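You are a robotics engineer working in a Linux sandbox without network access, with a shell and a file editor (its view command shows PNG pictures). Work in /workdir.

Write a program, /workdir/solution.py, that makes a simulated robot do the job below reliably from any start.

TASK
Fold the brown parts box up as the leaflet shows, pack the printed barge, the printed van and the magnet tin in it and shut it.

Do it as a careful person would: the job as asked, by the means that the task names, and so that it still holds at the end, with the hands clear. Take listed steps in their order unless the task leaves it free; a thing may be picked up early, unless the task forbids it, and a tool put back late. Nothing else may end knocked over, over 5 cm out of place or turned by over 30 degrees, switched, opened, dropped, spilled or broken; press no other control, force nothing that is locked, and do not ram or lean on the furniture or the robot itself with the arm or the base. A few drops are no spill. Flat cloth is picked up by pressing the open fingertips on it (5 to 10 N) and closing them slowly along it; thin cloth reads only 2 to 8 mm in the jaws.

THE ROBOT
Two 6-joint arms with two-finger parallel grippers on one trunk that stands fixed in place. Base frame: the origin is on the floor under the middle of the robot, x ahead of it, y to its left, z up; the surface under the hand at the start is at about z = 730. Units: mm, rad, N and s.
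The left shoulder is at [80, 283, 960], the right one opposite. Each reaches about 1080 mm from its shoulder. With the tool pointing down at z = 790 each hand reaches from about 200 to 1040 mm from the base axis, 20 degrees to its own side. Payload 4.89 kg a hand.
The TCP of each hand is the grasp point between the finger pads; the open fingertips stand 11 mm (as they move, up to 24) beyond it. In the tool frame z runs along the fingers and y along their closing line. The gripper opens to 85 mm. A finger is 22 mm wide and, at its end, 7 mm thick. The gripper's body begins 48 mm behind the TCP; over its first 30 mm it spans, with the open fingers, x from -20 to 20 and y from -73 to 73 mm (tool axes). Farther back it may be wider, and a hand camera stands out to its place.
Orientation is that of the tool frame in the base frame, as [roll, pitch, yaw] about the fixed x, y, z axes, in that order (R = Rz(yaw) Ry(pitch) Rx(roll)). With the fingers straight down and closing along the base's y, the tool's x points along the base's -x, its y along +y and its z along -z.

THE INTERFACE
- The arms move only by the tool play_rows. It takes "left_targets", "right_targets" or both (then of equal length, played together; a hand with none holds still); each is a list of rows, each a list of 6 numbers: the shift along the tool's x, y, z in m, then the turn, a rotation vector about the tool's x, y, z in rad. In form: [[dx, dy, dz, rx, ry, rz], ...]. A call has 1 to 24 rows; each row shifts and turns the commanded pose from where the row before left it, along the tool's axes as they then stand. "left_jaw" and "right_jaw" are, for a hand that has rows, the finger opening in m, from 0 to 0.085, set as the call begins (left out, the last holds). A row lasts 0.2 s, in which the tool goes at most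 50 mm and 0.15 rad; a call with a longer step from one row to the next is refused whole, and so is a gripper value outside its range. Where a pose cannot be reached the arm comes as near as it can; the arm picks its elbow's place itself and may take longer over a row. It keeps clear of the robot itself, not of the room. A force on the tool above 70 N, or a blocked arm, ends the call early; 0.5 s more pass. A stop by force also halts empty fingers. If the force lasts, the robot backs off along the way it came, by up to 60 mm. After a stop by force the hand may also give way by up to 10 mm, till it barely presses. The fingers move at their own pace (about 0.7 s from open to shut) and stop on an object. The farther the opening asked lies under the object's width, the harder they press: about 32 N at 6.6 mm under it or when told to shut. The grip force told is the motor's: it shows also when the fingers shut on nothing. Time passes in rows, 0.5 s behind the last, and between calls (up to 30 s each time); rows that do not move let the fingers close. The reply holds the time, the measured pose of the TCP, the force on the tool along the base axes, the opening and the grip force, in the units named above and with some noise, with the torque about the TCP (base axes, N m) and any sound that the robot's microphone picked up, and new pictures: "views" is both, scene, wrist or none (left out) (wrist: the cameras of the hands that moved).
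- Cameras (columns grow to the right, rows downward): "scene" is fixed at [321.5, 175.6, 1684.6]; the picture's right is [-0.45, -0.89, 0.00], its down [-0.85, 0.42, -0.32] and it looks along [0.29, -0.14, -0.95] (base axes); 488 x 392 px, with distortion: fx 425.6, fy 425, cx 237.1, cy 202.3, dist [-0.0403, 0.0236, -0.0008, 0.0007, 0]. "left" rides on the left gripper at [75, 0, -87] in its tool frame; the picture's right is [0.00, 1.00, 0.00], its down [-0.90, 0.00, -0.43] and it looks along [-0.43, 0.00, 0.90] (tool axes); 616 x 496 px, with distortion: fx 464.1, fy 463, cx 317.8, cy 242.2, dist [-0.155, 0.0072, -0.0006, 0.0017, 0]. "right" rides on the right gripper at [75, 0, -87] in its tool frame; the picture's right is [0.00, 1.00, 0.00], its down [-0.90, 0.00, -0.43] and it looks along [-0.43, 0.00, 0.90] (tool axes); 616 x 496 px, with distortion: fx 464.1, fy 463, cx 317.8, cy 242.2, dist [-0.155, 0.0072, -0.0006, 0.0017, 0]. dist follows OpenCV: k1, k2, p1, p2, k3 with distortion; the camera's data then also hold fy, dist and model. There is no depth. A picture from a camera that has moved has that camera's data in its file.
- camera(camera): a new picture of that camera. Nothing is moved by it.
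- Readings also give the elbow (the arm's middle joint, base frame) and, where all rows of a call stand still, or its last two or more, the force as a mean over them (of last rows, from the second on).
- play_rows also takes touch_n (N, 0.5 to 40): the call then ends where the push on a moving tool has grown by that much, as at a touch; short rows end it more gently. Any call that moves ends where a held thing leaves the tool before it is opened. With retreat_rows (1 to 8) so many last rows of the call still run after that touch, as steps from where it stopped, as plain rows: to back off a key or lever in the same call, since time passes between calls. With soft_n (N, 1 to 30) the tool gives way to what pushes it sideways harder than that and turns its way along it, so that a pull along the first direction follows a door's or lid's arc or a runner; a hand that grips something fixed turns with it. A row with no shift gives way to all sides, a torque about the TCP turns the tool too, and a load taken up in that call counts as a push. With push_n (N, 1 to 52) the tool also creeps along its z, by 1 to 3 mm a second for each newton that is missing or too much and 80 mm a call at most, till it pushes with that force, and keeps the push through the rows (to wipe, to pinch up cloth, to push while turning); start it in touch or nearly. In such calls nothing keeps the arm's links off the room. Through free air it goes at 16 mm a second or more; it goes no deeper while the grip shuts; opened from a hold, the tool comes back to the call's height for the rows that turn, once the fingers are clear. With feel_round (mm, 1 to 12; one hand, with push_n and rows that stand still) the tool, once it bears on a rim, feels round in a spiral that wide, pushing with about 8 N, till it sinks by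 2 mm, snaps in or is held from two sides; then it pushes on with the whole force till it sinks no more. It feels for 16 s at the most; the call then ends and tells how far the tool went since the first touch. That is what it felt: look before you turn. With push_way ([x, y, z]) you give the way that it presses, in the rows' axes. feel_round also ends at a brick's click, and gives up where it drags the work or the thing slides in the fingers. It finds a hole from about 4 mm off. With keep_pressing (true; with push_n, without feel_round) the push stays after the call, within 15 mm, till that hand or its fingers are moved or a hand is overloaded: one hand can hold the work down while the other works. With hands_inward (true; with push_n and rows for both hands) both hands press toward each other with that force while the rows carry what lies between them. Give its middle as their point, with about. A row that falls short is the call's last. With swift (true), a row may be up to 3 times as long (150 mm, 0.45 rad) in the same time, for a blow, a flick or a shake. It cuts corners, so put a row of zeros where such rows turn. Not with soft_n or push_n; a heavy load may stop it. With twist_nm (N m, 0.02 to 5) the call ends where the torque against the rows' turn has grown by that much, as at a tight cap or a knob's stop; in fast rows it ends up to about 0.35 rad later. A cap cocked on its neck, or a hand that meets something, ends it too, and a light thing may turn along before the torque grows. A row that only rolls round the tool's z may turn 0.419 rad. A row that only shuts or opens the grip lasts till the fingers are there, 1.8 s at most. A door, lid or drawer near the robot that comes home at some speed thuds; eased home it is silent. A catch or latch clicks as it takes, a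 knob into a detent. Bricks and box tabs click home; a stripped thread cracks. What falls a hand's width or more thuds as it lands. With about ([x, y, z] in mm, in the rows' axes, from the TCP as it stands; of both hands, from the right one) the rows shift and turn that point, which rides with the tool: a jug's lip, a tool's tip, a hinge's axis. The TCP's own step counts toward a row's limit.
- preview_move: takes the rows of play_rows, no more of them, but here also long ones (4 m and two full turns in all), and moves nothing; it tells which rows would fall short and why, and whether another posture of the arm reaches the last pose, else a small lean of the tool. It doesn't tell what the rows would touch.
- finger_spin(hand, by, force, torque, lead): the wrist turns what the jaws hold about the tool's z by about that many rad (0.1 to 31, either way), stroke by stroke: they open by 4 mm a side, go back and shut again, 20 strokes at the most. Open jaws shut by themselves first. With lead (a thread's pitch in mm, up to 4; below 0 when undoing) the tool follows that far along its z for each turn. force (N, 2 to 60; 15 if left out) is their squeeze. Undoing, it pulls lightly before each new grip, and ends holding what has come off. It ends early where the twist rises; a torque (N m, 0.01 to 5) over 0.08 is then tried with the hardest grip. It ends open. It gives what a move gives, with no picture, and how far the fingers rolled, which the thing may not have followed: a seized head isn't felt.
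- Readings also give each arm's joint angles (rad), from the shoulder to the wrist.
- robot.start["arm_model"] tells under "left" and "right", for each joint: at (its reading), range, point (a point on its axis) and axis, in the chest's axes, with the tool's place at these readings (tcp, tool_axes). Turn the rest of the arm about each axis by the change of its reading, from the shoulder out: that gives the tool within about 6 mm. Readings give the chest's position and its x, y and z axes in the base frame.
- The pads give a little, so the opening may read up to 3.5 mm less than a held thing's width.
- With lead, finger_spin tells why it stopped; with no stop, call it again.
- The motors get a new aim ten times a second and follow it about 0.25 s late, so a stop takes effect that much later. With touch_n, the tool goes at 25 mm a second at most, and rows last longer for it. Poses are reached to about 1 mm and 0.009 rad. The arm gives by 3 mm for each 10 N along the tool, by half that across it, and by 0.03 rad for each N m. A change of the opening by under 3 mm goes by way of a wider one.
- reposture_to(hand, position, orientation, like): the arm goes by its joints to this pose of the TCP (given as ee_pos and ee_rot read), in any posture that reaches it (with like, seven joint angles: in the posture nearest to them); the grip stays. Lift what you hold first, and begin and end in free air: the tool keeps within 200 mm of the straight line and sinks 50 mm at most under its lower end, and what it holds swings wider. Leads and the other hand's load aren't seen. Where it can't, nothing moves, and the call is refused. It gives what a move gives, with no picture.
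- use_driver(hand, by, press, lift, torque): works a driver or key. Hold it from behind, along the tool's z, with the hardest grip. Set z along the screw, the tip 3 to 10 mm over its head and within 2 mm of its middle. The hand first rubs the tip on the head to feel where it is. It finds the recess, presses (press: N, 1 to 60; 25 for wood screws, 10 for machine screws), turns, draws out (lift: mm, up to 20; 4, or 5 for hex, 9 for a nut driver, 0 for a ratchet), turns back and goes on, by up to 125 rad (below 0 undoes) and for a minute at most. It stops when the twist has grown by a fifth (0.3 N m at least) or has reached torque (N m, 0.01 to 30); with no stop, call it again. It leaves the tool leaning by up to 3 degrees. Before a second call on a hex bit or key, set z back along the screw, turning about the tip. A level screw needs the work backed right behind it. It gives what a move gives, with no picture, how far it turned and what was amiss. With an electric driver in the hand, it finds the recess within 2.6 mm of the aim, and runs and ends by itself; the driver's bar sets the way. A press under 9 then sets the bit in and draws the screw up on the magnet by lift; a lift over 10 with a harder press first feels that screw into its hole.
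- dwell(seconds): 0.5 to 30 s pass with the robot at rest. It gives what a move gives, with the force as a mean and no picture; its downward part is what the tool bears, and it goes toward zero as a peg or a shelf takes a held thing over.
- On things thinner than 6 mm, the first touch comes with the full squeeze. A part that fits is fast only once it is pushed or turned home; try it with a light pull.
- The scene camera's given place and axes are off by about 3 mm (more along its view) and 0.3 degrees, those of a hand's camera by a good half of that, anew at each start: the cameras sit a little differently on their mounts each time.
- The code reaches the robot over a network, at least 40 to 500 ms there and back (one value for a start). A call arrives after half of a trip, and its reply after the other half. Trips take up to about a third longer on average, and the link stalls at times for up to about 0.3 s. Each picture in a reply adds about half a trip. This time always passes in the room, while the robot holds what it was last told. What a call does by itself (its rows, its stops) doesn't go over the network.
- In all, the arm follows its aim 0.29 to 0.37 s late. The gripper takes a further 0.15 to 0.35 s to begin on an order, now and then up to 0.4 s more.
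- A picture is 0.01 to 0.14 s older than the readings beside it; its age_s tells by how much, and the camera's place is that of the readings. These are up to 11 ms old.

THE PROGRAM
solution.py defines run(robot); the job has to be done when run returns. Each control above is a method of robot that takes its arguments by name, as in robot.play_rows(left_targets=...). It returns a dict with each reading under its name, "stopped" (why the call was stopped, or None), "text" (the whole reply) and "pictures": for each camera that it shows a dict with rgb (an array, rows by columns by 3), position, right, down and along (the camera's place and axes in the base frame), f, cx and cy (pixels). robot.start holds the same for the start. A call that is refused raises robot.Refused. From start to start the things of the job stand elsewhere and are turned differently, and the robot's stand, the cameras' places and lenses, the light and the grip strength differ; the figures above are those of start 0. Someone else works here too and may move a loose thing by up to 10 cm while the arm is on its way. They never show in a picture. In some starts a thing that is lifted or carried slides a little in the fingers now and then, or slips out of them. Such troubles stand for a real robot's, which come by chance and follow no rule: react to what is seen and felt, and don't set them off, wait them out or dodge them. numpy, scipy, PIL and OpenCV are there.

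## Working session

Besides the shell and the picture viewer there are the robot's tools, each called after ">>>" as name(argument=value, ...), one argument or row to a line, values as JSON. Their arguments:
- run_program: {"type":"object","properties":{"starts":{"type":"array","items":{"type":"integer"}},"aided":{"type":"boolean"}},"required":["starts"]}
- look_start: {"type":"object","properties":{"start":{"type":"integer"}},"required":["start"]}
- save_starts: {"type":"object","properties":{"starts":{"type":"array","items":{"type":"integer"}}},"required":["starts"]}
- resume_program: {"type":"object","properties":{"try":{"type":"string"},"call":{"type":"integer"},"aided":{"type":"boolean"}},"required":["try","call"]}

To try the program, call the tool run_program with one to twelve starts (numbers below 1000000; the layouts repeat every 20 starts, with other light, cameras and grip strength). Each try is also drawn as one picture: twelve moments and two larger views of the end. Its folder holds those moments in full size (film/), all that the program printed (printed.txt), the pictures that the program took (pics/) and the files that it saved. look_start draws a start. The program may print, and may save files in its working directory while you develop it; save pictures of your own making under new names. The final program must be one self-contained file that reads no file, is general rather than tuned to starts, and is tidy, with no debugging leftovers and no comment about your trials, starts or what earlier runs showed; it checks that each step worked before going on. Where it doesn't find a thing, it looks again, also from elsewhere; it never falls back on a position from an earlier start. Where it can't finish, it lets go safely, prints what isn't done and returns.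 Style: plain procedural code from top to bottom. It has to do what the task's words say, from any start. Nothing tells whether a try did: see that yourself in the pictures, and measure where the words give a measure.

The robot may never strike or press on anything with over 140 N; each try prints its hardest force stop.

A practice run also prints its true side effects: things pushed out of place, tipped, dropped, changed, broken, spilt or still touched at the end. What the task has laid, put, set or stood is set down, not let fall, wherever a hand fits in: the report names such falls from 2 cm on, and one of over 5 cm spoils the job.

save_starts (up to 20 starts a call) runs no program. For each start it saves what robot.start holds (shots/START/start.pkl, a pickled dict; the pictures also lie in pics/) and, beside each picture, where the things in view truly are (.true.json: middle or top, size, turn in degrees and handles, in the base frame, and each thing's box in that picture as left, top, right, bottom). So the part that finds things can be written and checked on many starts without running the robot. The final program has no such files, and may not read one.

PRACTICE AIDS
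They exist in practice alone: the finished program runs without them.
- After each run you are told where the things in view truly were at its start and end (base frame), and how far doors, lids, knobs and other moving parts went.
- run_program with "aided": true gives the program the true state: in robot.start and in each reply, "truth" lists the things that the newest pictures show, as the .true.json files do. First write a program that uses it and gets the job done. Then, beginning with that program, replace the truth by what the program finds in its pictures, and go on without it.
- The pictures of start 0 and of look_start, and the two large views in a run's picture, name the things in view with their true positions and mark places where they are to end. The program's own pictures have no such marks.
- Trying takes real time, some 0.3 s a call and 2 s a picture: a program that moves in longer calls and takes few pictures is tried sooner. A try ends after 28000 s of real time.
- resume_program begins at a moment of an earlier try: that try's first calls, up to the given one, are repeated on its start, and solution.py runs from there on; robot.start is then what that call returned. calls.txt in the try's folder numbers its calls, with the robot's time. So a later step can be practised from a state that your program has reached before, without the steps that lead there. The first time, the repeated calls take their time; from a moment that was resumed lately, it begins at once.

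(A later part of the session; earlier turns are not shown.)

```bash
cd /workdir && sed -n '/CHECKPOINT j12/,$p' runs/057_start118/log.txt | grep -v "retreat<glide<travel" | cut -c1-170; echo; echo "######## 103"; sed -n '/CHECKPOINT j8/,/CHECKPOINT j9/p;/CHECKPOINT j12/,$p' runs/057_start103/log.txt | grep -v "retreat<glide<travel" | cut -c1-170
```

```text
== CHECKPOINT j12 call 396
399 1364s pin<begin<shut_lid l [  1.1 -69.5  80.2] F[ 0.1 -0.3  0.7] op0.2 
400 1365s pin<begin<shut_lid l [  0.8 -70.2  71.7] F[ 5.1 -0.2 21.6] op0.2 
403 CAM right look_from<begin<shut_lid bw=48 fw=89 iw=86 lbe=88 ls=90 l=25 lf=52 rbe=88 rfe=90 rs=90 wt=93
   fit 0.82 [691.7  94.5 160.5] {} 0.3s
   SEE right True  err [ 0.7 -1.5] 0.5
405 1380s retreat<glide<shut_lid r [  0.3 127.3  64.6] F[-0.2 -0.3 -0.7] op0.0 
406 1386s shut_lid r [ -1.3  44.8 103.1] F[ 0.5 26.1 14.8] op0.0 
407 1388s shut_lid r [ -2.1  41.4 105.5] F[ 0.3 25.5 15.2] op0.0 
408 1390s retreat<unpin<shut_lid l [  2.5 -72.   80.6] F[-0.  -0.9  1. ] op0.2 
409 1392s retreat<glide<shut_lid l [  0.7 -87.6  99.5] F[ 0.8 -1.   0.3] op0.2 
410 1395s retreat<glide<shut_lid l [  0.3 -98.7 105.3] F[ 0.9 -0.6 -0.1] op0.2 
411 1400s shut_lid l [  0.9 -61.9  75.7] F[-0.7 -3.8  0. ] op0.2 
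412 1403s shut_lid r [-1.1 25.8 82.2] F[0.2 0.7 0.9] op0.0 
413 1406s retreat<glide<shut_lid l [   1.1 -119.1  104.6] F[-0.3  0.2 -0.5] op0.2 
414 1408s shut_lid r [ 0.1 17.2 72.7] F[ 0.1 -0.1  0.3] op0.0 
415 1412s wait<shut_lid l [   1.1 -119.   104.6] F[ 0.5 -0.1 -0.5] op0.2 r [ 0.1 17.2 72.7] F[-0.6 -0.5 -0.4] op0.0 
416 1414s shut_lid r [-0.1 16.3 87. ] F[ 0.9  1.1 -0.4] op0.0 
417 1416s retreat<withdraw<shut_lid r [ -1.2  16.1 157.3] F[ 0.3 -1.1 -0.3] op0.0 
422 CAM left look_from<lid_is_down<g bw=50 iw=86 lbe=88 llw=80 l=25 lf=54 rbe=88 rfe=90 rlw=96 rs=90 wt=93
   fit 0.23 [706.9 132.4 162. ] {} 0.2s
   fit 0.28 [706.6 166.5 251.2] {} 0.2s
   SEE left False  err [-30.3 -85.5] -0.5
   LID False
!! shut_lid: the lid did not stay shut
424 CAM scene look_again 
   fit 0.00 [691.7  94.5 160.5] {'bw': 90, 'l': 91, 'f': 88} 0.0s
   fit 0.68 [721.6 178.8 158.7] {'bw': 52, 'l': 23, 'f': 88} 1.1s
   SEE scene True  err [-0.4 -1.2] -2.3
426 CAM left look_from<look_down<inspect bw=50 fw=89 iw=86 lbe=88 llw=80 ls=90 l=25 lf=54 rbe=88 rlw=96 wt=93
   fit 0.86 [722.7 179.5 161.1] {'bw': 58, 'l': 16, 'f': 88} 1.5s
   SEE left True  err [ 0.7 -0.5] 0.1
   ITEMS ['van', 'barge', 'tin'] van (array([0.7, 0.2]), 1) barge (array([3.4, 1.2]), 2) tin (array([1.1, 0.9]), 2)
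   ITEMS ['van', 'barge', 'tin'] van (array([0.7, 0.5]), 1) barge (array([2.7, 0.5]), 2) tin (array([1.7, 0.5]), -1)
   ITEMS []
   PLACE [662.7 134.5 161.1] [-60. -45.   0.] 20s
430 1485s slide_box<make_room l [ -0.7 -17.6  37.9] F[-0.1 -0.   0.6] op0.1 stopped in row 18 (left hand): the force on the tool changed by as much as was asked; the comm
!! shut_lid: the box is not where it was seen
431 1488s retreat<let_go l [  0.2 -37.7 127.1] F[ 0.3 -0.3  0.1] op0.1 
434 CAM scene look_again 
   fit 0.76 [722.3 179.4 161.6] {'bw': 58, 'l': 14, 'f': 88} 1.0s
   SEE scene True  err [ 0.3 -0.6] 0.6
436 CAM left look_from<look_down<inspect bw=50 fw=89 iw=86 lbe=88 llw=80 ls=90 l=25 lf=54 rbe=88 rlw=96 wt=93
   fit 0.88 [722.5 180.  161.3] {'bw': 57, 'l': 16, 'f': 88} 1.4s
   SEE left True  err [0.5 0. ] 0.3
   ITEMS ['van', 'barge', 'tin'] van (array([0.2, 0.3]), 2) barge (array([1.5, 0. ]), 2) tin (array([0.9, 1.3]), -1)
   ITEMS ['van', 'barge', 'tin'] van (array([0.5, 1. ]), 2) barge (array([2.5, 1. ]), 2) tin (array([1.5, 0. ]), -1)
   ITEMS []
   PLACE [662.5 135.  161.3] [-60. -45.   0.] 16s
440 1542s slide_box<make_room l [ -3.6 -22.9  28.6] F[-0.8  0.5  1.1] op0.0 stopped in row 20 (left hand): the force on the tool changed by as much as was asked; the comm
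441 1547s slide_box<make_room l [49.8 56.1 28.1] F[-2.2 -3.7  7.1] op0.0 
442 1549s slide_box<make_room l [10.  -4.6 96.7] F[-0.2 -1.  -0.1] op0.0 
444 CAM left look_from<look_down<inspect bw=44 iw=86 lbe=88 llw=80 ls=90 l=23 lf=54 rbe=86 rlw=96 rs=90 wt=93
   fit 0.71 [679.  140.9 166.6] {'bw': 57, 'l': 16, 'f': 17} 1.3s
   fit 0.70 [678.8 141.1 166.1] {'bw': 57, 'l': 16, 'f': 16} 1.3s
   SEE left True  err [ 1.  -0.1] 1.6
   ITEMS ['van', 'barge', 'tin'] van (array([1.6, 0.3]), 0) barge (array([ 1.6, -0.1]), 0) tin (array([1.3, 0.9]), -1)
   PLACE [679.  140.9 166.6] [0. 0. 0.] 0s
447 1573s pin<begin<shut_lid l [  1.  -70.   79.5] F[0.2 0.8 0.2] op0.0 
448 1575s pin<begin<shut_lid l [  0.7 -71.   71.6] F[ 6.7  0.9 24.8] op0.0 
451 CAM right look_from<begin<shut_lid bw=44 fw=89 iw=86 lbe=88 lfe=90 ls=90 lf=54 rbe=86 rfe=90 rs=90 wt=93
   fit 0.80 [679.2 138.9 165.8] {'bw': 38, 'l': 34, 'f': 17} 1.3s
   SEE right True  err [ 1.2 -2.1] 0.8
453 1592s retreat<glide<shut_lid r [ -0.3 132.3  63.4] F[ 0.4 -0.4  0. ] op0.0 
454 1598s shut_lid r [ -2.5  43.7 102.2] F[ 1.5 27.1 15.2] op0.0 
455 1599s shut_lid r [ -2.4  39.3 105.8] F[-0.1 26.2 15.3] op0.0 
456 1601s retreat<unpin<shut_lid l [  2.1 -71.8  82.3] F[-0.   0.2  0.9] op0.0 
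457 1603s retreat<glide<shut_lid l [  2.5 -89.2 100.2] F[ 0.2 -0.  -0.3] op0.0 
458 1606s retreat<glide<shut_lid l [ -0.2 -98.4 106.6] F[-0.8 -0.2  0.2] op0.0 
459 1611s shut_lid l [  0.8 -59.5  73.8] F[-0.2  0.   0.6] op0.0 
460 1614s shut_lid r [-1.3 25.4 85.5] F[0.1 6.2 6.1] op0.0 
461 1617s retreat<glide<shut_lid l [  -0.2 -118.8  106. ] F[0.1 0.1 0.1] op0.0 
462 1619s shut_lid r [ 0.5 13.8 74. ] F[ 0.2 -0.5  1. ] op0.0 
463 1623s wait<shut_lid l [  -0.2 -118.7  106. ] F[-0.1  0.6  0. ] op0.0 r [ 0.5 13.8 74. ] F[-0.9  0.4  0.2] op0.0 
464 1625s shut_lid r [ 0.7 15.6 88.4] F[-0.1  0.9  0.2] op0.0 
465 1628s retreat<withdraw<shut_lid r [ -0.2  13.5 158.4] F[ 0.1 -0.6  0.4] op0.0 
471 CAM left look_from<lid_is_down<g bw=37 lbe=88 lfe=90 llw=79 ls=90 l=18 lf=46 rbe=88 rlw=96 rs=90 wt=93
   fit 0.62 [695.  224.5 166.4] {'bw': 37, 'l': 18, 'f': 70} 1.2s
   fit 0.12 [666.5 228.  252.5] {'bw': 0, 'l': 91, 'f': 24} 1.1s
   SEE left True  err [-2.  -3.5] -1.6
   LID True
== CHECKPOINT j13 call 471
== CHECKPOINT j14 call 473
474 CAM scene  

######## 103
== CHECKPOINT j8 call 320
323 1093s pin<begin<raise_back_wall l [ -1.6 -69.8  77.9] F[ 0.   0.1 -0.2] op0.1 
324 1094s pin<begin<raise_back_wall l [ -1.9 -71.7  71.6] F[ 4.1  0.6 26.6] op0.1 
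327 CAM right look_from<begin<raise_back_wall fw=89 iw=85 lbe=89 lfe=90 ls=90 rbe=86 rfe=90 rs=90 wt=94
   fit 0.86 [587.5 223.8 154.8] {} 0.2s
   SEE right True  err [5.5 2.8] -0.2
329 1108s retreat<glide<raise_back_wall r [  0.9 277.3  32.4] F[ 0.4  0.4 -0.2] op0.0 
330 1112s raise_back_wall r [  0.9 235.9  49.8] F[0.1 5.6 0.6] op0.0 
331 1114s raise_back_wall r [  0.8 233.2  35.1] F[-0.9  6.9  6.8] op0.0 
332 1116s touch_down<raise_back_wall r [  0.9 235.   33.5] F[-0.1  8.7  0.8] op0.0 stopped in row 4 (right hand): the force on the tool changed by as much as was asked; t
333 1118s push_and_lift<raise_back_wall r [  0.1 230.7  33.8] F[ 0.2 11.9 -0.2] op0.0 
334 1122s push_and_lift<raise_back_wall r [ -0.3 173.1 131.4] F[-0.4  0.1 -0.7] op0.0 
335 1125s raise_back_wall r [ -0.4 249.7 131.1] F[ 0.3 -0.7 -0.4] op0.0 
337 1134s raise_back_wall r [  0.1 169.2  97.2] F[-0.4 -0.4  0.1] op0.0 
338 1139s raise_back_wall r [ -1.8 104.7  86. ] F[ 0.4  0.4 -0.6] op0.0 
339 1143s raise_back_wall r [-0.3 46.5 96.5] F[ 0.3 -0.8 -0.1] op0.0 
340 1148s wait<raise_back_wall l [  1.3 -65.1  71.9] F[ 0.8 -1.  24. ] op0.1 r [-0.3 46.5 96.5] F[ 0.6 -0.1  0.2] op0.0 
341 1151s raise_back_wall r [ -0.4 143.3  58.7] F[ 0.4 -0.4 -0.4] op0.0 
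342 1154s retreat<raise_back_wall r [ -0.6 177.5 118.7] F[-1.   0.3 -0.8] op0.0 
343 1155s retreat<unpin<raise_back_wall l [  2.6 -63.6  87.9] F[-0.6 -0.6  0.3] op0.1 
344 1158s retreat<withdraw<raise_back_wall l [  3.5 -64.5 147. ] F[-0.2  0.5  0.1] op0.1 
348 CAM left look_from<look_down<inspect fw=89 iw=85 lbe=89 lfe=90 ls=90 rbe=86 rfe=90 rs=90 wt=94
   fit 0.92 [582.9 221.7 154.5] {'bw': -13} 0.4s
   SEE left True  err [-0.1 -0.3] -0.5
   ITEMS ['van', 'barge', 'tin']
!! raise_back_wall: the back wall did not stay folded
350 CAM scene look_again 
   fit 0.67 [584.3 221.1 155. ] {'bw': 0, 'l': 15} 0.3s
   SEE scene True  err [ 1.3 -0.9] 0.0
352 CAM left look_from<look_down<inspect fw=89 iw=85 lbe=89 lfe=90 llw=97 ls=90 rbe=86 rfe=90 rs=90 wt=94
   fit 0.93 [583.2 221.6 154.5] {'bw': -12, 'l': 14} 0.5s
   SEE left True  err [ 0.2 -0.4] -0.5
   ITEMS ['van', 'barge', 'tin']
   ITEMS ['van', 'barge', 'tin']
   ITEMS ['van', 'barge', 'tin'] van (array([0.2, 0.6]), -2) barge (array([-2.8, -1.4]), 0) tin (array([ 1.2, -2.4]), 0)
355 1209s pin<begin<raise_back_wall l [  0.8 -68.5  80.1] F[-0.3  0.1  0.1] op0.1 
356 1211s pin<begin<raise_back_wall l [  0.7 -70.5  71.6] F[ 3.9 -0.1 27.4] op0.1 
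359 CAM right look_from<begin<raise_back_wall fw=89 iw=85 lbe=89 lfe=90 ls=90 lf=67 rbe=86 rfe=90 rs=90 wt=94
   fit 0.86 [589.3 223.3 154. ] {'bw': -14, 'l': 23} 0.6s
   SEE right True  err [5.3 1.3] -1.0
361 1224s retreat<glide<raise_back_wall r [ -0.4 275.6  31.6] F[-0.5 -0.5 -0.2] op0.0 
362 1229s raise_back_wall r [ -0.1 236.6  49.9] F[ 0.4  0.8 -0.5] op0.0 
363 1231s raise_back_wall r [ -0.1 234.6  32. ] F[0.6 4.3 3.6] op0.0 
364 1233s touch_down<raise_back_wall r [ -1.  235.2  26.3] F[-0.8  0.6  0.3] op0.0 stopped in row 7 (right hand): the force on the tool changed by as much as was asked; t
365 1236s push_and_lift<raise_back_wall r [ -0.9 232.1  26.6] F[-0.1  9.3  0.5] op0.0 
366 1240s push_and_lift<raise_back_wall r [  0.  175.3 125.2] F[0.3 2.4 2.8] op0.0 
367 1242s raise_back_wall r [  1.1 250.5 124.3] F[-0.4  0.1  0.5] op0.0 
369 1252s raise_back_wall r [  1.  169.6  96.8] F[-0.9  2.1  0. ] op0.0 
370 1258s raise_back_wall r [  0.3 104.2  86. ] F[ 0.9  1.6 -0.5] op0.0 
371 1261s raise_back_wall r [ 0.9 45.8 96.5] F[-0.1  1.7  0.7] op0.0 
372 1266s wait<raise_back_wall l [  5.1 -67.   71.7] F[ 0.2 -1.6 23.6] op0.1 r [ 0.8 45.8 96.5] F[-0.1  1.3  0.3] op0.0 
373 1269s raise_back_wall r [  1.4 141.5  58.1] F[-0.8  0.2 -0.1] op0.0 
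374 1272s retreat<raise_back_wall r [  0.6 176.7 118.2] F[-0.4 -0.4 -0.8] op0.0 
375 1274s retreat<unpin<raise_back_wall l [  5.5 -64.7  86.7] F[-0.4  0.5 -0.5] op0.1 
376 1276s retreat<withdraw<raise_back_wall l [  5.6 -65.  148. ] F[-0.3  0.3  0.1] op0.1 
380 CAM left look_from<look_down<inspect fw=89 iw=85 lbe=90 lfe=90 llw=97 ls=90 l=26 lf=68 rfe=90 rlw=96 wt=94
   fit 0.95 [585.4 223.4 154.3] {'bw': 46} 0.4s
   SEE left True  err [-0.6 -0.6] 0.3
   ITEMS ['van', 'barge', 'tin']
== CHECKPOINT j9 call 380
== CHECKPOINT j12 call 422
   PLACE [570.7 223.8 154.4] [-15.   0.   0.] 16s
426 1484s slide_box<make_room l [ -0.6 -20.2  38.2] F[-0.8  0.2  1.7] op0.0 stopped in row 17 (left hand): the force on the tool changed by as much as was asked; the comm
!! shut_lid: the box is not where it was seen
427 1487s retreat<let_go l [  0.4 -39.1 125.7] F[ 0.3 -0.6 -0.8] op0.0 
430 CAM scene look_again 
   fit 0.68 [586.4 222.3 155.4] {'bw': 46, 'l': 26, 'f': 51} 1.0s
   SEE scene True  err [ 0.4 -1.7] 1.4
432 CAM left look_from<look_down<inspect bw=46 fw=89 iw=85 lbe=90 llw=97 ls=90 l=25 lf=66 rbe=87 rlw=96 wt=94
   fit 0.90 [585.9 223.9 154.6] {'bw': 47, 'l': 23, 'f': 51} 1.4s
   SEE left True  err [-0.1 -0.1] 0.6
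   ITEMS ['van', 'barge', 'tin'] van (array([-0.8,  0.2]), 0) barge (array([ 0.9, -1.1]), 1) tin (array([ 0.2, -1.1]), 1)
   ITEMS ['van', 'barge', 'tin'] van (array([-0.1, -0.1]), 0) barge (array([ 1.9, -0.1]), 4) tin (array([-0.1, -1.1]), 1)
   ITEMS []
   PLACE [570.9 223.9 154.6] [-15.   0.   0.] 14s
436 1543s slide_box<make_room l [  0.9 -18.9  28.6] F[-0.1  0.3  0.1] op0.2 stopped in row 20 (left hand): the force on the tool changed by as much as was asked; the comm
437 1546s slide_box<make_room l [22.  -8.9 28.5] F[-1.2 -1.6  4.3] op0.2 
438 1548s slide_box<make_room l [ 10.3 -15.1  96.8] F[-0.3  0.1 -0.6] op0.2 
441 CAM left look_from<look_down<inspect bw=45 fw=89 iw=85 lbe=90 llw=97 ls=90 l=25 lf=66 rbe=87 rlw=96 wt=94
   fit 0.94 [575.4 223.1 155.7] {'bw': 35, 'l': 36, 'f': 51} 1.4s
   SEE left True  err [-0.6 -0.9] -0.3
   ITEMS ['van', 'barge', 'tin'] van (array([ 0.4, -0.6]), -1) barge (array([ 2. , -1.3]), 3) tin (array([ 1.4, -0.9]), 0)
444 1573s pin<begin<shut_lid l [  2.1 -69.1  79.6] F[-0.   0.3 -1.3] op0.1 
445 1575s pin<begin<shut_lid l [  1.6 -69.3  71.6] F[ 4.5  2.6 26.7] op0.1 
448 CAM right look_from<begin<shut_lid bw=45 fw=89 iw=85 lbe=90 lfe=90 ls=90 lf=66 rbe=87 rfe=90 rs=90 wt=94
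   fit 0.91 [579.1 221.4 155.2] {'bw': 36, 'l': 38, 'f': 51} 1.3s
   SEE right True  err [ 3.1 -2.6] -0.8
450 1592s retreat<glide<shut_lid r [ -0.3 131.3  65.3] F[0.1 0.  0.7] op0.2 
451 1598s shut_lid r [ 0.2 38.  95.9] F[-0.5  1.1  1.1] op0.2 
452 1600s shut_lid r [ 0.5 34.  98.3] F[-0.   1.5  0.6] op0.2 
453 1601s retreat<unpin<shut_lid l [  6.  -69.7  87.9] F[-0.2 -0.8  0.5] op0.1 
454 1604s retreat<glide<shut_lid l [  6.6 -86.7 105.2] F[0.2 0.7 0.6] op0.1 
455 1606s retreat<glide<shut_lid l [  0.3 -97.2 105.8] F[ 0.5  0.7 -0.4] op0.1 
456 1611s shut_lid l [  0.1 -61.1  74.2] F[ 0.9 -0.9  0.6] op0.1 
457 1614s shut_lid r [ 0.1 25.7 85.2] F[1.4 2.  8.1] op0.2 
458 1617s retreat<glide<shut_lid l [  -0.5 -119.5  104.4] F[-0.5 -0.  -1. ] op0.1 
459 1619s shut_lid r [-0.1 16.9 75.5] F[-0.1  2.6  5.7] op0.2 
460 1623s wait<shut_lid l [  -0.5 -119.3  104.4] F[-0.1 -0.2 -0.7] op0.1 r [-0.  16.7 75.4] F[-1.   1.2  4.6] op0.2 
461 1626s shut_lid r [ 1.8 16.2 87.9] F[-0.4  0.6 -0.1] op0.2 
462 1628s retreat<withdraw<shut_lid r [  2.   16.1 157.6] F[0.4 0.2 0.5] op0.2 
467 CAM left look_from<lid_is_down<g bw=87 fw=89 iw=85 lbe=89 l=87 lf=91 rbe=89 rfe=90 rlw=90 rs=90 wt=94
   fit 0.96 [580.7 229.  155.5] {'bw': 89, 'l': 85, 'f': 88} 1.5s
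   SEE left True  err [ 0.7 -2. ] -0.5
   LID True
== CHECKPOINT j13 call 467
== CHECKPOINT j14 call 468
469 CAM scene  
```

```bash
cd /workdir && echo "118 wing history"; grep -n "CAM.*llw\|!!" runs/057_start118/log.txt | sed 's/look_from<//; s/ [a-z]*[^w]=[-0-9]*//g' | cut -c1-110; echo; sed -n '/CHECKPOINT j11/,/CHECKPOINT j12/p' runs/057_start118/log.txt | cut -c1-170; echo "135 box history"; sed -n '/CHECKPOINT j8/,/CHECKPOINT j12/p' runs/057_start135/log.txt | grep "fit\|CHECK\|!!\|CAM" | cut -c1-100 | grep -v "^[0-9]* CAM" 
```

```text
118 wing history
75:!! INJECTED map
329:228 CAM left look_down<inspect iw=86 llw=97 rlw=96
340:234 CAM right begin<lift_flap iw=86 llw=97 rlw=96
346:!! lift_flap: the fingers found no table
357:246 CAM left look_down<inspect fw=89 iw=86 llw=97 rlw=96
376:259 CAM left look_down<inspect fw=89 iw=86 llw=81 rlw=96
389:268 CAM left look_down<inspect fw=89 iw=86 llw=81 rlw=96
398:274 CAM right begin<lift_flap iw=86 llw=81 rlw=96
417:290 CAM left look_down<inspect fw=89 iw=86 llw=81 rlw=96
451:317 CAM left look_down<inspect fw=89 iw=86 llw=81 rlw=96
457:319 CAM left pick<shift_item<pack_next bw=48 fw=89 iw=86 llw=81
468:329 CAM left look_down<inspect fw=89 iw=86 llw=81 rlw=96
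476:332 CAM right pick<shift_item<pack_next bw=48 fw=89 iw=86 llw=81 rlw=96
489:344 CAM left look_down<inspect bw=48 fw=89 iw=86 llw=81 rlw=96
498:348 CAM right pick<shift_item<put_aside bw=48 fw=89 iw=86 llw=81
512:361 CAM left pick<shift_item<pack_next bw=48 iw=86 llw=81 rlw=96
519:!! pack: the fingers missed the tin
528:373 CAM left look_down<inspect bw=48 iw=86 llw=81 rlw=96
535:375 CAM left pick<shift_item<put_aside bw=48 fw=89 iw=86 llw=81
546:385 CAM left pick<shift_item<pack_next bw=48 fw=89 iw=86 llw=81
558:396 CAM left look_down<inspect bw=48 fw=89 iw=86 llw=81 rlw=96
591:422 CAM left lid_is_down<g bw=50 iw=86 llw=80 rlw=96
596:!! shut_lid: the lid did not stay shut
603:426 CAM left look_down<inspect bw=50 fw=89 iw=86 llw=80 rlw=96
614:!! shut_lid: the box is not where it was seen
622:436 CAM left look_down<inspect bw=50 fw=89 iw=86 llw=80 rlw=96
636:444 CAM left look_down<inspect bw=44 iw=86 llw=80 rlw=96
670:471 CAM left lid_is_down<g bw=37 llw=79 rlw=96

== CHECKPOINT j11 call 344
345 1173s retreat<glide<travel l [ 490.9 -228.4  318.7] F[ 0.  -0.1  1. ] op85.4 
346 1179s retreat<glide<travel r [-228.5   12.2  125.1] F[ 0.2 -0.8  0.3] op84.9 
347 1181s retreat<glide<travel r [-229.2   12.   125.3] F[-0.5 -0.6  0.6] op84.9 
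348 CAM right pick<shift_item<put_aside bw=48 fw=89 iw=86 lbe=88 llw=81 ls=90 l=25 lf=52 wt=93
   ITEMS ['tin'] tin (array([-2.6, -4.1]), -1)
349 1184s retreat<glide<pick r [-237.3    1.7   83.5] F[-0.3  0.8 -0.2] op62.2 
350 1187s pick<shift_item<put_aside r [-247.   -23.    30.9] F[ 0.4 -0.4  1. ] op62.2 
351 1190s pick<shift_item<put_aside r [-247.   -23.    31.1] F[0.5 0.5 0.7] op40.0 
352 1193s retreat<glide<pick r [-243.   -11.5   93.2] F[-0.7 -0.5  0.5] op40.0 
353 1196s retreat<glide<travel r [-177.8    0.1   94.2] F[-0.   0.1 -0.4] op40.0 
354 1200s set_down<shift_item<put_aside r [-177.8   -1.1   31. ] F[ 0.3 -0.2  1. ] op40.0 stopped in row 18 (right hand): the force on the tool changed by as much as was 
355 1202s set_down<shift_item<put_aside r [-177.8   -1.1   31. ] F[-0.7 -1.1 -1.3] op49.5 
356 1206s retreat<set_down<shift_item r [-177.5   -1.3  110.8] F[-0.4 -0.1  0.3] op49.5 
357 1214s retreat<glide<travel r [131.5 612.2 313.1] F[-0.4 -0.6  0.3] op49.5 
358 1216s retreat<glide<travel r [158.4 675.  322.8] F[0.7 0.1 0. ] op49.5 
359 1222s retreat<glide<travel l [-182.1   -8.   132.5] F[0.4 1.2 0.4] op85.4 
360 1224s retreat<glide<travel l [-182.1   -8.   132.5] F[ 0.5 -0.1 -0.5] op85.4 
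361 CAM left pick<shift_item<pack_next bw=48 iw=86 lbe=88 llw=81 ls=90 l=25 lf=52 rbe=88 rlw=96 wt=93
   ITEMS ['tin'] tin (array([1.4, 0.9]), 1)
362 1227s retreat<glide<pick l [-183.6  -14.4   83.8] F[-0.6 -0.6 -0.5] op76.4 
363 1230s pick<shift_item<pack_next l [-184.8  -12.1   24.6] F[-1.2 -0.9  0. ] op76.4 
364 1234s pick<shift_item<pack_next l [-184.8  -11.9   24.6] F[-0.6 -0.1  0.6] op0.0 
365 1237s pick<shift_item<pack_next l [-185.5  -12.7   24.7] F[-0.2 -0.4  0.5] op76.6 
366 1239s retreat<withdraw<pick l [-185.9  -11.3   93.2] F[ 0.7 -0.5 -0.2] op76.6 
!! pack: the fingers missed the tin
367 1241s let_go l [-185.9  -11.3   93.2] F[-0.1 -0.  -0.2] op85.1 
368 1245s retreat<let_go l [-184.8  -12.4  184.7] F[-0.6 -0.2 -0.5] op85.1 
369 1251s retreat<glide<travel l [ 487.2 -230.2  320. ] F[ 0.2 -0.3  0. ] op85.1 
370 1252s retreat<glide<travel l [ 487.2 -230.3  320. ] F[-0.2  0.2 -1.2] op85.1 
371 CAM scene look_again 
   fit 0.70 [690.5  95.1 160.6] {} 0.2s
   SEE scene True  err [-0.5 -1.9] 0.6
372 1259s retreat<glide<travel l [-23.3  58.2 270.4] F[ 0.5 -0.8  0.3] op85.1 
373 CAM left look_from<look_down<inspect bw=48 iw=86 lbe=88 llw=81 ls=90 l=25 lf=52 rbe=88 rlw=96 rs=90 wt=93
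   fit 0.85 [691.7  96.3 159.9] {} 0.3s
   SEE left True  err [ 0.7 -0.7] -0.1
   ITEMS ['van', 'barge', 'tin'] van (array([0.1, 1.3]), 1) barge (array([ 1.4, -0.7]), -1) tin (array([1.1, 0.6]), 1)
   ITEMS ['van', 'barge', 'tin'] van (array([0.7, 1.3]), 1) barge (array([1.7, 0.3]), -1)
   ITEMS ['tin'] tin (array([-0.3, -2.7]), -2)
374 1277s retreat<glide<travel l [-159.5  -88.   133.2] F[ 0.1 -0.5  0.7] op85.1 
375 CAM left pick<shift_item<put_aside bw=48 fw=89 iw=86 lbe=88 lfe=90 llw=81 ls=90 l=25 lf=52 wt=93
   ITEMS ['tin'] tin (array([-0.3,  0.3]), 1)
376 1280s retreat<glide<pick l [-159.8  -93.1   86.7] F[ 0.3 -0.1  0.1] op62.2 
377 1284s pick<shift_item<put_aside l [-159.9  -92.4   24.8] F[-0.4 -0.1  0.4] op62.2 
378 1286s pick<shift_item<put_aside l [-159.9  -92.4   25. ] F[-0.5 -0.5  1. ] op40.0 
379 1290s retreat<glide<pick l [-158.4  -93.1   89.9] F[ 0.4  0.9 -1. ] op40.0 
380 1292s retreat<glide<travel l [-163.9  -43.1   91.2] F[ 0.3 -0.3  0. ] op40.0 
381 1297s set_down<shift_item<put_aside l [-161.8  -43.2   25. ] F[ 0.4 -0.1  1.1] op40.0 stopped in row 19 (left hand): the force on the tool changed by as much as was a
382 1299s set_down<shift_item<put_aside l [-161.8  -43.2   25. ] F[0.2 0.3 0.4] op49.0 
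383 1302s retreat<set_down<shift_item l [-160.8  -43.9  105.7] F[-0.1  0.8  0. ] op49.0 
384 1311s retreat<glide<travel l [-162.2  -43.3  133.5] F[-0.5 -1.2 -0.3] op85.3 
385 CAM left pick<shift_item<pack_next bw=48 fw=89 iw=86 lbe=88 lfe=90 llw=81 ls=90 l=25 lf=52 wt=93
   ITEMS ['tin'] tin (array([1.7, 0.3]), 0)
386 1314s retreat<glide<pick l [-163.4  -44.5   83.8] F[-0.   0.1 -0.4] op76.1 
387 1318s pick<shift_item<pack_next l [-164.4  -45.5   23.3] F[-0.1  0.7  0.3] op76.1 
388 1320s pick<shift_item<pack_next l [-164.6  -45.4   23.6] F[ 0.4 -1.1  0.4] op53.8 
389 1324s retreat<glide<pick l [-163.6  -44.    89.7] F[ 0.1  0.4 -0.1] op53.8 
390 1329s retreat<glide<travel l [27.2 23.3 91.5] F[ 0.1 -0.6 -1.3] op53.8 
391 1334s set_down<shift_item<pack_next l [26.8 28.6 26.5] F[-0.2  0.2  1.6] op53.8 stopped in row 18 (left hand): the force on the tool changed by as much as was asked; 
392 1336s set_down<shift_item<pack_next l [26.9 28.6 26.6] F[0.6 0.5 0. ] op63.3 
393 1339s retreat<set_down<shift_item l [ 26.4  28.6 107.3] F[ 0.2 -0.2 -0.5] op63.3 
394 1345s retreat<glide<travel l [-29.1 -12.9 268.2] F[ 0.3 -0.4 -0.6] op85.1 
395 1346s retreat<glide<travel l [-29.1 -12.9 268.1] F[ 0.  -0.3 -0.5] op85.1 
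396 CAM left look_from<look_down<inspect bw=48 fw=89 iw=86 lbe=88 llw=81 ls=90 l=25 lf=52 rlw=96 rs=90 wt=93
   fit 0.93 [690.8  96.7 160.2] {} 0.3s
   SEE left True  err [-0.2 -0.3] 0.2
   ITEMS ['van', 'barge', 'tin'] van (array([-0.9,  1.7]), 1) barge (array([2.1, 1.3]), 2) tin (array([ 0.5, -1. ]), -1)
   ITEMS ['van', 'barge', 'tin'] van (array([-0.2,  0.7]), 1) barge (array([1.8, 0.7]), 2) tin (array([ 0.8, -1.3]), -1)
== CHECKPOINT j12 call 396
135 box history
== CHECKPOINT j8 call 368
   fit 0.92 [ 369.9 -420.3  351.6] {} 0.2s
   fit 0.97 [ 370.8 -421.   351.8] {'bw': 43} 0.4s
== CHECKPOINT j9 call 398
   fit 0.95 [ 371.6 -420.5  351.9] {} 0.5s
== CHECKPOINT j10 call 411
   fit 0.93 [ 358.7 -341.9  356.2] {} 0.4s
== CHECKPOINT j11 call 438
!! pack: the tin slipped out of the fingers
   fit 0.35 [ 357.5 -314.9  355.2] {} 0.2s
   fit 0.46 [ 358.4 -305.2  355. ] {} 0.1s
   fit 0.76 [ 357.2 -302.   356.2] {} 0.2s
   fit 0.52 [ 356.8 -312.3  356.1] {} 0.2s
   fit 0.87 [ 357.2 -302.   356.2] {} 0.2s
== CHECKPOINT j12 call 498
```

```bash
cd /workdir && for f in runs/0{44,56,57}_start*/log.txt; do echo -n "$(basename $(dirname $f)) "; sed -n '/CHECKPOINT j12/,$p' $f | awk '/ shut_lid [lr] /{n++; if(n==2||n==4||n==5){s=$0; sub(/^[0-9]+ [0-9]+s shut_lid /,"",s); sub(/ op.*/,"",s); printf "%s | ", s}} /CAM.*lid_is_down/{s=$0; sub(/.*lid_is_down[^ ]* /,"",s); gsub(/(fw|iw|wt|rs|ls|.be|.fe)=[-0-9]* ?/,"",s); print s; exit}'; done | tr -s ' ' | cut -c1-190
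```

```text
044_start21 044_start22 044_start25 044_start26 044_start27 044_start28 044_start29 044_start30 044_start33 044_start34 044_start38 044_start39 056_start115 l [ 0.4 31.6 99.4] F[0.4 1.2 1.2]
056_start63 r [-0.1 32.4 99.1] F[-0. 1.2 0.2] | r [-0.7 23.9 86.8] F[-0.1 2.5 10.4] | r [-0.8 14.8 74.7] F[-0.1 0.8 3.4] | bw=87 l=90 lf=89 rlw=97 
056_start72 l [ 0.4 32.9 98.4] F[0.5 1.7 1.1] | l [ 1.4 25.5 85.4] F[-0.5 1.6 8. ] | l [ 0.7 15.5 72.4] F[-0.8 0.7 2.4] | bw=87 l=94 lf=86 rlw=97 
056_start73 l [ 0.4 32.4 98.8] F[-0.3 2.4 1. ] | l [ 0.8 25.7 84.4] F[-1.4 1.9 7.8] | l [ 1. 14.8 74. ] F[0.8 1.2 2.6] | bw=87 llw=96 l=93 lf=87 
056_start75 l [ 0.2 32.5 97.9] F[0.2 1.3 0.9] | l [ 1. 24.7 85.4] F[-0.1 2.7 8.9] | l [ 0.9 15.1 73.4] F[0.9 1.3 3.4] | bw=87 llw=96 l=92 lf=87 
056_start77 l [ 0.8 34.1 97.8] F[1.4 0.8 1.4] | l [ 1.3 27.4 84.5] F[-2.4 4.8 11.9] | l [ 0.8 16.5 72.8] F[0.2 1.3 1.9] | bw=87 llw=96 l=93 lf=87 
056_start78 056_start79 l [-0.2 32.9 99.1] F[0.6 1.9 0.8] | l [ 0.2 24.6 85.1] F[1.3 3.6 7.2] | l [ 0.1 15.2 74.7] F[-0.8 1.4 2.7] | bw=87 l=91 lf=88 rlw=97 
056_start93 r [-0.7 34. 96.9] F[-0. 1.5 0.8] | r [-0.3 27.2 83.2] F[-0.5 1.9 10.4] | r [-0.8 16.5 71.7] F[0.8 1.9 2.8] | bw=87 llw=96 l=95 lf=85 
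056_start95 l [ 0.1 33.2 98.6] F[-0.3 1.5 0.9] | l [ 0.8 25.2 85.3] F[-0.1 2.2 8.6] | l [ 0. 15.8 74.3] F[0.2 1.1 1.8] | bw=87 llw=97 l=92 lf=87 rlw=96 
057_start101 l [-0. 32.1 99. ] F[0.8 1.6 0.1] | l [-0.5 25.1 84.5] F[-0. 1.6 8. ] | l [ 0.6 15. 74.3] F[-0.3 0.4 1.3] | bw=87 llw=98 l=92 lf=88 rlw=98 
057_start103 r [ 0.5 34. 98.3] F[-0. 1.5 0.6] | r [ 0.1 25.7 85.2] F[1.4 2. 8.1] | r [-0.1 16.9 75.5] F[-0.1 2.6 5.7] | bw=87 l=87 lf=91 rlw=90 
057_start104 l [-1. 32.8 99. ] F[-0.8 1.4 0.7] | l [-0.1 25.4 84.4] F[-0.9 2.9 8.2] | l [-0.9 14.6 73.5] F[-0.3 0.7 0.6] | bw=87 llw=96 l=94 lf=86 
057_start106 l [-0.7 32. 98.3] F[-1. 1.7 0.8] | l [-0.1 24.7 84.7] F[-1.9 3.3 6.9] | l [-0.1 13.6 71.7] F[0.5 0.9 1.9] | bw=87 llw=96 l=95 lf=84 rlw=96 
057_start110 l [ 0.5 33.4 97.9] F[0.4 1.1 0.9] | l [ 1.8 25.5 84.1] F[-2.9 3.5 10.2] | l [ 1.7 14.7 73.5] F[-1.2 0.5 1. ] | bw=87 llw=94 l=93 lf=86 
057_start113 l [-0.6 33.8 99.1] F[-0.6 1.5 0.1] | l [-0.3 26. 84.2] F[-0.1 2.3 7.8] | l [-0.2 16.4 73.4] F[0.2 0.1 2.2] | bw=87 llw=96 l=93 lf=86 
057_start116 l [-1.6 33.5 98.9] F[0.4 1.5 0.1] | l [-0.5 26.8 85.2] F[-1.6 2.1 7.7] | l [-1.4 16.3 74.3] F[0.7 0.7 3. ] | bw=87 l=93 lf=86 rlw=96 
057_start118 r [ -2.1 41.4 105.5] F[ 0.3 25.5 15.2] | r [-1.1 25.8 82.2] F[0.2 0.7 0.9] | r [ 0.1 17.2 72.7] F[ 0.1 -0.1 0.3] | bw=50 llw=80 l=25 lf=54 rlw=96 
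057_start119 l [-0.2 32.4 98. ] F[-0.7 2. 0.2] | l [ 0.3 24. 85.5] F[-0.3 4.7 10.1] | l [-0. 14.8 73.3] F[0.9 1.1 2.2] | bw=87 l=93 lf=86 rlw=97 
057_start122 l [ 0.3 32.6 98.6] F[0.7 0.4 0.3] | l [ 0.8 25.8 84.2] F[-1.2 2.3 8. ] | l [ 0.2 15.3 73.8] F[-1.2 0.8 3.1] | bw=87 llw=97 l=93 lf=87 rlw=97 
057_start135 057_start138 r [-0.6 33.1 99.8] F[-0.2 0.5 0.3] | r [-0.8 24.9 85.1] F[-0.3 2.1 6.1] | r [-1.1 15.6 74.2] F[0.6 0.9 1.1] | bw=87 l=92 lf=87 rlw=96 
```

```bash
cd /workdir && sed -n '357,376p' runs/057_start118/log.txt | cut -c1-170; echo 135; sed -n '/CHECKPOINT j10/,/CHECKPOINT j12/p' runs/057_start135/log.txt | grep -v "ITEMS\|fit " | cut -c1-140 | sed 's/ stopped in.*/ STOP/; s/retreat<glide</g</; s/ [a-z]*=[-0-9]*//g'; echo 103; grep "ITEMS" runs/057_start103/log.txt | tail -1; grep "set_down.*pack_next" runs/057_start103/log.txt | cut -c1-90; sed -n 1,150p src/p1_base.py | grep -n -A8 "^ITEMS\|^TRIES\|^LOCKED"; grep -c . dev/k2.py
```

```text
246 CAM left look_from<look_down<inspect fw=89 iw=86 lbe=88 llw=97 ls=90 rbe=88 rlw=96 rs=90 wt=94
   fit 0.90 [623.4  51.9 128.9] {} 0.2s
   SEE left True  err [1.4 0.9] 0.9
   ITEMS ['van', 'barge', 'tin']
   ITEMS ['van', 'barge', 'tin']
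   ITEMS ['van', 'barge', 'tin'] van (array([ 0.4, -0.1]), 5) barge (array([ 1.4, -0.1]), -1) tin (array([-0.6, -1.1]), -1)
   PLACE [623.4  51.9 188.9] [ 0.  0. 60.] 2s
247 824s retreat<glide<travel l [531.9 -25.  321.2] F[-0.2 -0.6 -0.1] op85.1 
248 830s retreat<glide<travel l [147.8 -26.3 157.8] F[-0.7  0.3 -0.4] op0.0 
249 832s retreat<glide<travel l [ -1.4 -25.6  95. ] F[ 0.5 -0.7 -0.1] op0.0 
250 838s retreat<glide<travel r [ -1.9 140.1  94.5] F[0.  0.5 0. ] op0.0 
251 842s slide_box<make_room l [  2.3 -18.7  28.5] F[-1.   0.   1.1] op0.0 stopped in row 20 (left hand): the force on the tool changed by as much as was asked; the comma
252 847s slide_box<make_room r [  0.  139.8  28.4] F[0.8 0.2 1.6] op0.0 stopped in row 20 (right hand): the force on the tool changed by as much as was asked; the command
253 853s slide_box<make_room l [18.8 -6.6 28.5] F[ 0.5 -2.2  7.2] op0.0 r [-127.    60.2   28.2] F[0.8 5.  6.1] op0.0 
254 854s slide_box<make_room l [17.8 -5.5 28.3] F[ 0.6 -2.5  7.1] op0.0 r [-130.1   55.1   27.9] F[3.2 5.2 9.5] op0.0 
255 857s slide_box<make_room l [  5.4 -18.4  96.1] F[ 0.   0.7 -0.2] op0.0 r [-17.7 139.7  94.8] F[ 0.3  0.2 -0.4] op0.0 
256 862s retreat<glide<travel r [397.2 481.8 314.9] F[ 0.8  0.5 -0.3] op0.0 
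257 864s retreat<glide<travel r [397.2 481.8 314.9] F[ 0.4 -0.1 -0.1] op0.0 
258 870s retreat<glide<travel l [-31.5  43.4 268.9] F[-0.3  0.   0.1] op85.3 
259 CAM left look_from<look_down<inspect fw=89 iw=86 lbe=88 llw=81 ls=90 rbe=88 rlw=96 rs=90 wt=94
135
== CHECKPOINT j10 call 411
412 1358s g<travel r [209.5  12.8 139.4] F[ 0.7 -0.3  0. ] op85.2 
413 CAM right pick<shift_item<put_aside
414 1361s g<pick r [208.4  12.4  86.6] F[0.2 0.1 0.1] op53.4 
415 1364s pick<shift_item<put_aside r [208.9  12.8  26.4] F[-0.2  0.6  0.8] op53.4 
416 1366s pick<shift_item<put_aside r [208.8  12.7  26.5] F[0.  0.  0.5] op30.9 
417 1369s g<pick r [209.   11.9  91.9] F[ 0.6 -0.  -1.9] op30.9 
418 1371s g<travel r [178.6 113.   91.5] F[ 0.7 -0.   0.5] op30.9 
419 1376s set_down<shift_item<put_aside r [178.7 113.2  26.4] F[0.7 0.1 0.4] op30.9 STOP
420 1378s set_down<shift_item<put_aside r [178.6 113.2  26.4] F[0.3 0.5 0.4] op40.2 
421 1381s retreat<set_down<shift_item r [178.7 112.7 106.7] F[ 0.5 -1.  -0.8] op40.2 
422 1388s g<travel r [-208.4 -393.2  320.8] F[-0.9 -0.1 -0.2] op40.2 
423 1389s g<travel r [-208.4 -393.2  320.7] F[-0.5 -0.1 -0.5] op40.2 
424 1395s g<travel l [163.3 142.7 145.8] F[0.6 0.2 0.2] op85.2 
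425 1396s g<travel l [177.3 113.4 138.3] F[-0.5  0.   0.1] op85.2 
426 CAM left pick<shift_item<pack_next
427 1399s g<pick l [179.  112.5  86.5] F[0.1 0.7 0.4] op53.0 
428 1402s pick<shift_item<pack_next l [178.4 112.4  26.7] F[ 0.5  0.1 -0.3] op53.0 
429 1404s pick<shift_item<pack_next l [178.5 112.5  26.8] F[-0.6  0.5 -0.2] op30.8 
430 1407s g<pick l [179.  113.1  94. ] F[-0.4 -0.6 -1.7] op30.8 
431 1413s g<travel l [-40.3   2.8  94.7] F[ 0.3 -0.6 -0.2] op30.8 
432 1417s set_down<shift_item<pack_next l [-39.6   4.7  29.5] F[0.1 0.3 0.5] op30.8 STOP
433 1419s set_down<shift_item<pack_next l [-39.7   4.8  29.6] F[0.3 0.3 0.4] op40.6 
434 1422s retreat<set_down<shift_item l [-39.3   4.2 109.6] F[-0.8 -0.1 -0.4] op40.6 
435 1428s g<travel l [-163.7  736.7  287.6] F[-0.2 -0.6 -0.2] op40.6 
436 1431s g<travel l [-189.4  882.6  325.1] F[ 0.1 -0.5  0.9] op40.6 
437 1435s g<travel r [ 28.4 -12.  270.4] F[-0.4 -0.6 -0.8] op84.8 
438 CAM right look_from<look_down<inspect
   SEE right True  err [-0.3 -0.9] -0.8
== CHECKPOINT j11 call 438
439 1445s g<travel r [-26.4  28.4 138.5] F[0.8 0.4 0.7] op84.8 
440 CAM right pick<shift_item<put_aside
441 1447s g<pick r [-26.8  16.1  91.1] F[-0.8  0.8  0.7] op43.5 
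442 1451s pick<shift_item<put_aside r [-29.6   4.3  31.9] F[-0.2  1.3 -0.2] op43.5 
443 1453s pick<shift_item<put_aside r [-29.8   4.4  31.6] F[-0.3 -0.1  1.4] op31.3 
444 1456s g<pick r [-28.8   9.3  95.5] F[-0.5 -0.   0. ] op31.3 
445 1459s g<travel r [176.5  22.   92.2] F[-0.3  0.2  0.2] op31.3 
446 1464s set_down<shift_item<put_aside r [182.2  19.1  28.8] F[ 0.5 -0.8  0.2] op30.8 STOP
447 1466s set_down<shift_item<put_aside r [181.3  18.5  28.6] F[ 0.3  0.1 -0.2] op39.7 
448 1469s retreat<set_down<shift_item r [181.4  19.1 107.9] F[0.4 0.  0.1] op39.7 
449 1476s g<travel r [-105.  -315.6  258.9] F[-0.9  0.8 -0.3] op39.7 
450 1479s g<travel r [-223.2 -450.8  318.8] F[-0.1  0.5  0.4] op39.7 
451 1485s g<travel l [109.4 206.3 182.4] F[ 0.1  0.7 -0.7] op84.8 
452 1487s g<travel l [181.2  15.5 138.6] F[-0.2 -0.6  0.3] op84.8 
453 CAM left pick<shift_item<pack_next
454 1490s g<pick l [178.2  16.4  86.1] F[-0.1  0.5 -0.9] op52.8 
455 1493s pick<shift_item<pack_next l [179.4  18.5  27.1] F[-0.7  0.1  0.2] op52.8 
456 1496s pick<shift_item<pack_next l [179.6  18.2  27.7] F[-0.7 -0.1 -0.5] op31.0 
457 1498s g<pick l [178.8  17.3  93. ] F[-0.7 -0.3 -0.7] op31.0 
458 1501s g<travel l [-40.1   5.1  94.7] F[-0.3 -0.2 -0.5] op31.0 
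459 1506s set_down<shift_item<pack_next l [-39.    2.9  29.3] F[0.6 0.6 0.2] op31.0 STOP
460 1508s set_down<shift_item<pack_next l [-39.6   3.7  29.4] F[-0.2  0.8 -0.8] op40.6 
461 1511s retreat<set_down<shift_item l [-38.3   4.  109.9] F[-0.1 -0.3 -0.9] op40.6 
462 1519s g<travel l [-95.9 700.9 290.4] F[-0.7  0.8  0.1] op40.6 
463 1522s g<travel l [-104.2  816.7  319.1] F[ 0.7 -0.1  0.5] op40.6 
464 1525s g<travel r [  -2.1 -279.6  135. ] F[ 0.7 -0.2 -0.9] op85.2 
465 CAM right pick<shift_item<put_aside
466 1528s g<pick r [   2.6 -282.4   87.9] F[ 0.3 -0.7 -0.2] op61.9 
467 1531s pick<shift_item<put_aside r [   4.3 -279.7   25. ] F[0.4 0.6 0.6] op61.9 
468 1534s pick<shift_item<put_aside r [   4.3 -279.7   25. ] F[-0.5  0.2  0.5] op40.1 
469 1537s g<pick r [   4.5 -280.6   90.8] F[-0.3  0.1  0.2] op40.1 
470 1538s g<travel r [  -3.  -250.1   89.8] F[ 0.8  0.2 -0.7] op40.1 
471 1543s set_down<shift_item<put_aside r [  -3.3 -247.4   24.9] F[0.5 0.7 0. ] op40.1 STOP
472 1545s set_down<shift_item<put_aside r [  -3.3 -247.4   24.9] F[ 0.4 -0.5 -0.4] op48.7 
473 1548s retreat<set_down<shift_item r [  -2.9 -248.2  105.9] F[0.9 0.2 0.1] op48.7 
474 1555s g<travel r [  -4.3 -248.5  131.8] F[-0.5 -0.7 -0.1] op85.0 
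475 CAM right pick<shift_item<pack_next
476 1558s g<pick r [  -4.1 -250.8   84.5] F[ 0.1 -0.8  0.1] op75.9 
477 1561s pick<shift_item<pack_next r [  -3.4 -250.7   23.3] F[ 0.4 -0.7 -0.6] op75.9 
478 1563s pick<shift_item<pack_next r [  -3.4 -250.5   23.4] F[0.3 0.7 0. ] op53.8 
479 1566s g<pick r [  -2.5 -249.7   88.9] F[ 0.9 -0.9  0.4] op53.8 
480 1571s g<travel r [ 17.8 -49.1 128.3] F[-0.   0.1  0.3] op0.0 STOP
!! pack: the tin slipped out of the fingers
481 1574s retreat<let_go r [ 17.2 -48.1 218.5] F[-0.7  0.4 -0.1] op0.0 
482 1579s g<travel r [-217.3 -454.2  320.6] F[-0.1 -1.3 -0.4] op0.0 
483 CAM scene look_again 
   SEE scene True  err [ 0.4 -4.2] 0.0
484 1585s g<travel r [ 29.4  44.6 267.8] F[ 0.1 -1.1  0.8] op85.2 
485 CAM right look_from<look_down<inspect
   SEE right True  err [-0.8 -1. ] 1.2
486 1598s g<travel r [  20.5 -135.4  134. ] F[-0.4 -0.4 -0.4] op85.2 
487 CAM right pick<shift_item<pack_next
488 1601s g<pick r [  18.7 -133.3   83.6] F[ 0.2 -0.6 -0.2] op75.9 
489 1604s pick<shift_item<pack_next r [  15.4 -132.9   22.5] F[ 0.1  0.5 -0.1] op75.9 
490 1606s pick<shift_item<pack_next r [  15.3 -133.    22.6] F[-0.5  0.1 -0.4] op53.8 
491 1609s g<pick r [  15.5 -132.4   87.4] F[-1.   0.1 -0.1] op53.8 
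492 1615s g<travel r [ 22.2 -36.2 131.2] F[-0.1 -1.1  0.1] op53.8 
493 1618s g<travel r [27.2 26.  90.9] F[ 0.3  0.6 -0.5] op53.8 
494 1622s set_down<shift_item<pack_next r [26.8 25.4 25.4] F[ 0.5  0.  -0.6] op53.8 STOP
495 1625s set_down<shift_item<pack_next r [26.7 25.4 25.4] F[-1.  -0.3 -0.1] op62.8 
496 1628s retreat<set_down<shift_item r [ 26.9  25.5 106.5] F[ 0.1  0.5 -1.2] op62.8 
497 1633s g<travel r [ 31.7   3.1 268.6] F[-1. -1.  1.] op85.0 
498 CAM right look_from<look_down<inspect
   SEE right True  err [-0.8 -1. ] 1.2
== CHECKPOINT j12 call 498
103
   ITEMS ['van', 'barge', 'tin'] van (array([ 0.4, -0.6]), -1) barge (array([ 2. , -1.3]), 3) tin (array([ 1.4, -0.9]), 0)
390 1333s set_down<shift_item<pack_next r [ 26.3 -14.3  30.7] F[ 0.1 -0.   1.5] op23.8 sto
391 1335s set_down<shift_item<pack_next r [ 26.3 -14.3  30.7] F[ 1.3 -0.2  0.2] op32.7 
404 1382s set_down<shift_item<pack_next l [-39.5   4.1  29.6] F[-0.  -0.1 -0.4] op30.9 sto
405 1385s set_down<shift_item<pack_next l [-39.1   2.9  29.6] F[-0.1 -0.9 -0.3] op40.3 
417 1431s set_down<shift_item<pack_next l [25.9 26.7 25.6] F[-0.1  0.4  0.4] op54.1 stoppe
418 1433s set_down<shift_item<pack_next l [26.6 27.3 25.7] F[-0.8  1.2  0.5] op63.7 
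21:TRIES = 6
22-MAP_MIDDLE, MAP_HALF = (600, -100), 800
23-CELL = 0.4  # map cells to the mm
24-
25-# Each item: its length, width and height, then its middle and the heading of its length in the
26-# box, and whether the jaws close along its length.
27:ITEMS = {
28-    'van': ((48, 24, 19), (27, -16), 0, False),
29-    'barge': ((86, 31, 18), (-40, 4), 90, False),
30-    'tin': ((54, 40, 17), (27, 26), 0, True),
31-}
32-
33-
34-def both_halves(points):
35-    """An outline that is symmetric in x, from its right half."""
--
63:LOCKED_FRONT = {'front wall': 89, 'wall top': 86, 'inner wall': 93}
64-SPRUNG_FRONT = {'front wall': 50, 'wall top': 45, 'inner wall': 55}
65-
66-state = SimpleNamespace()
67-
68-
69-class Trouble(Exception):
70-    """A step could not be done."""
71-
23
```

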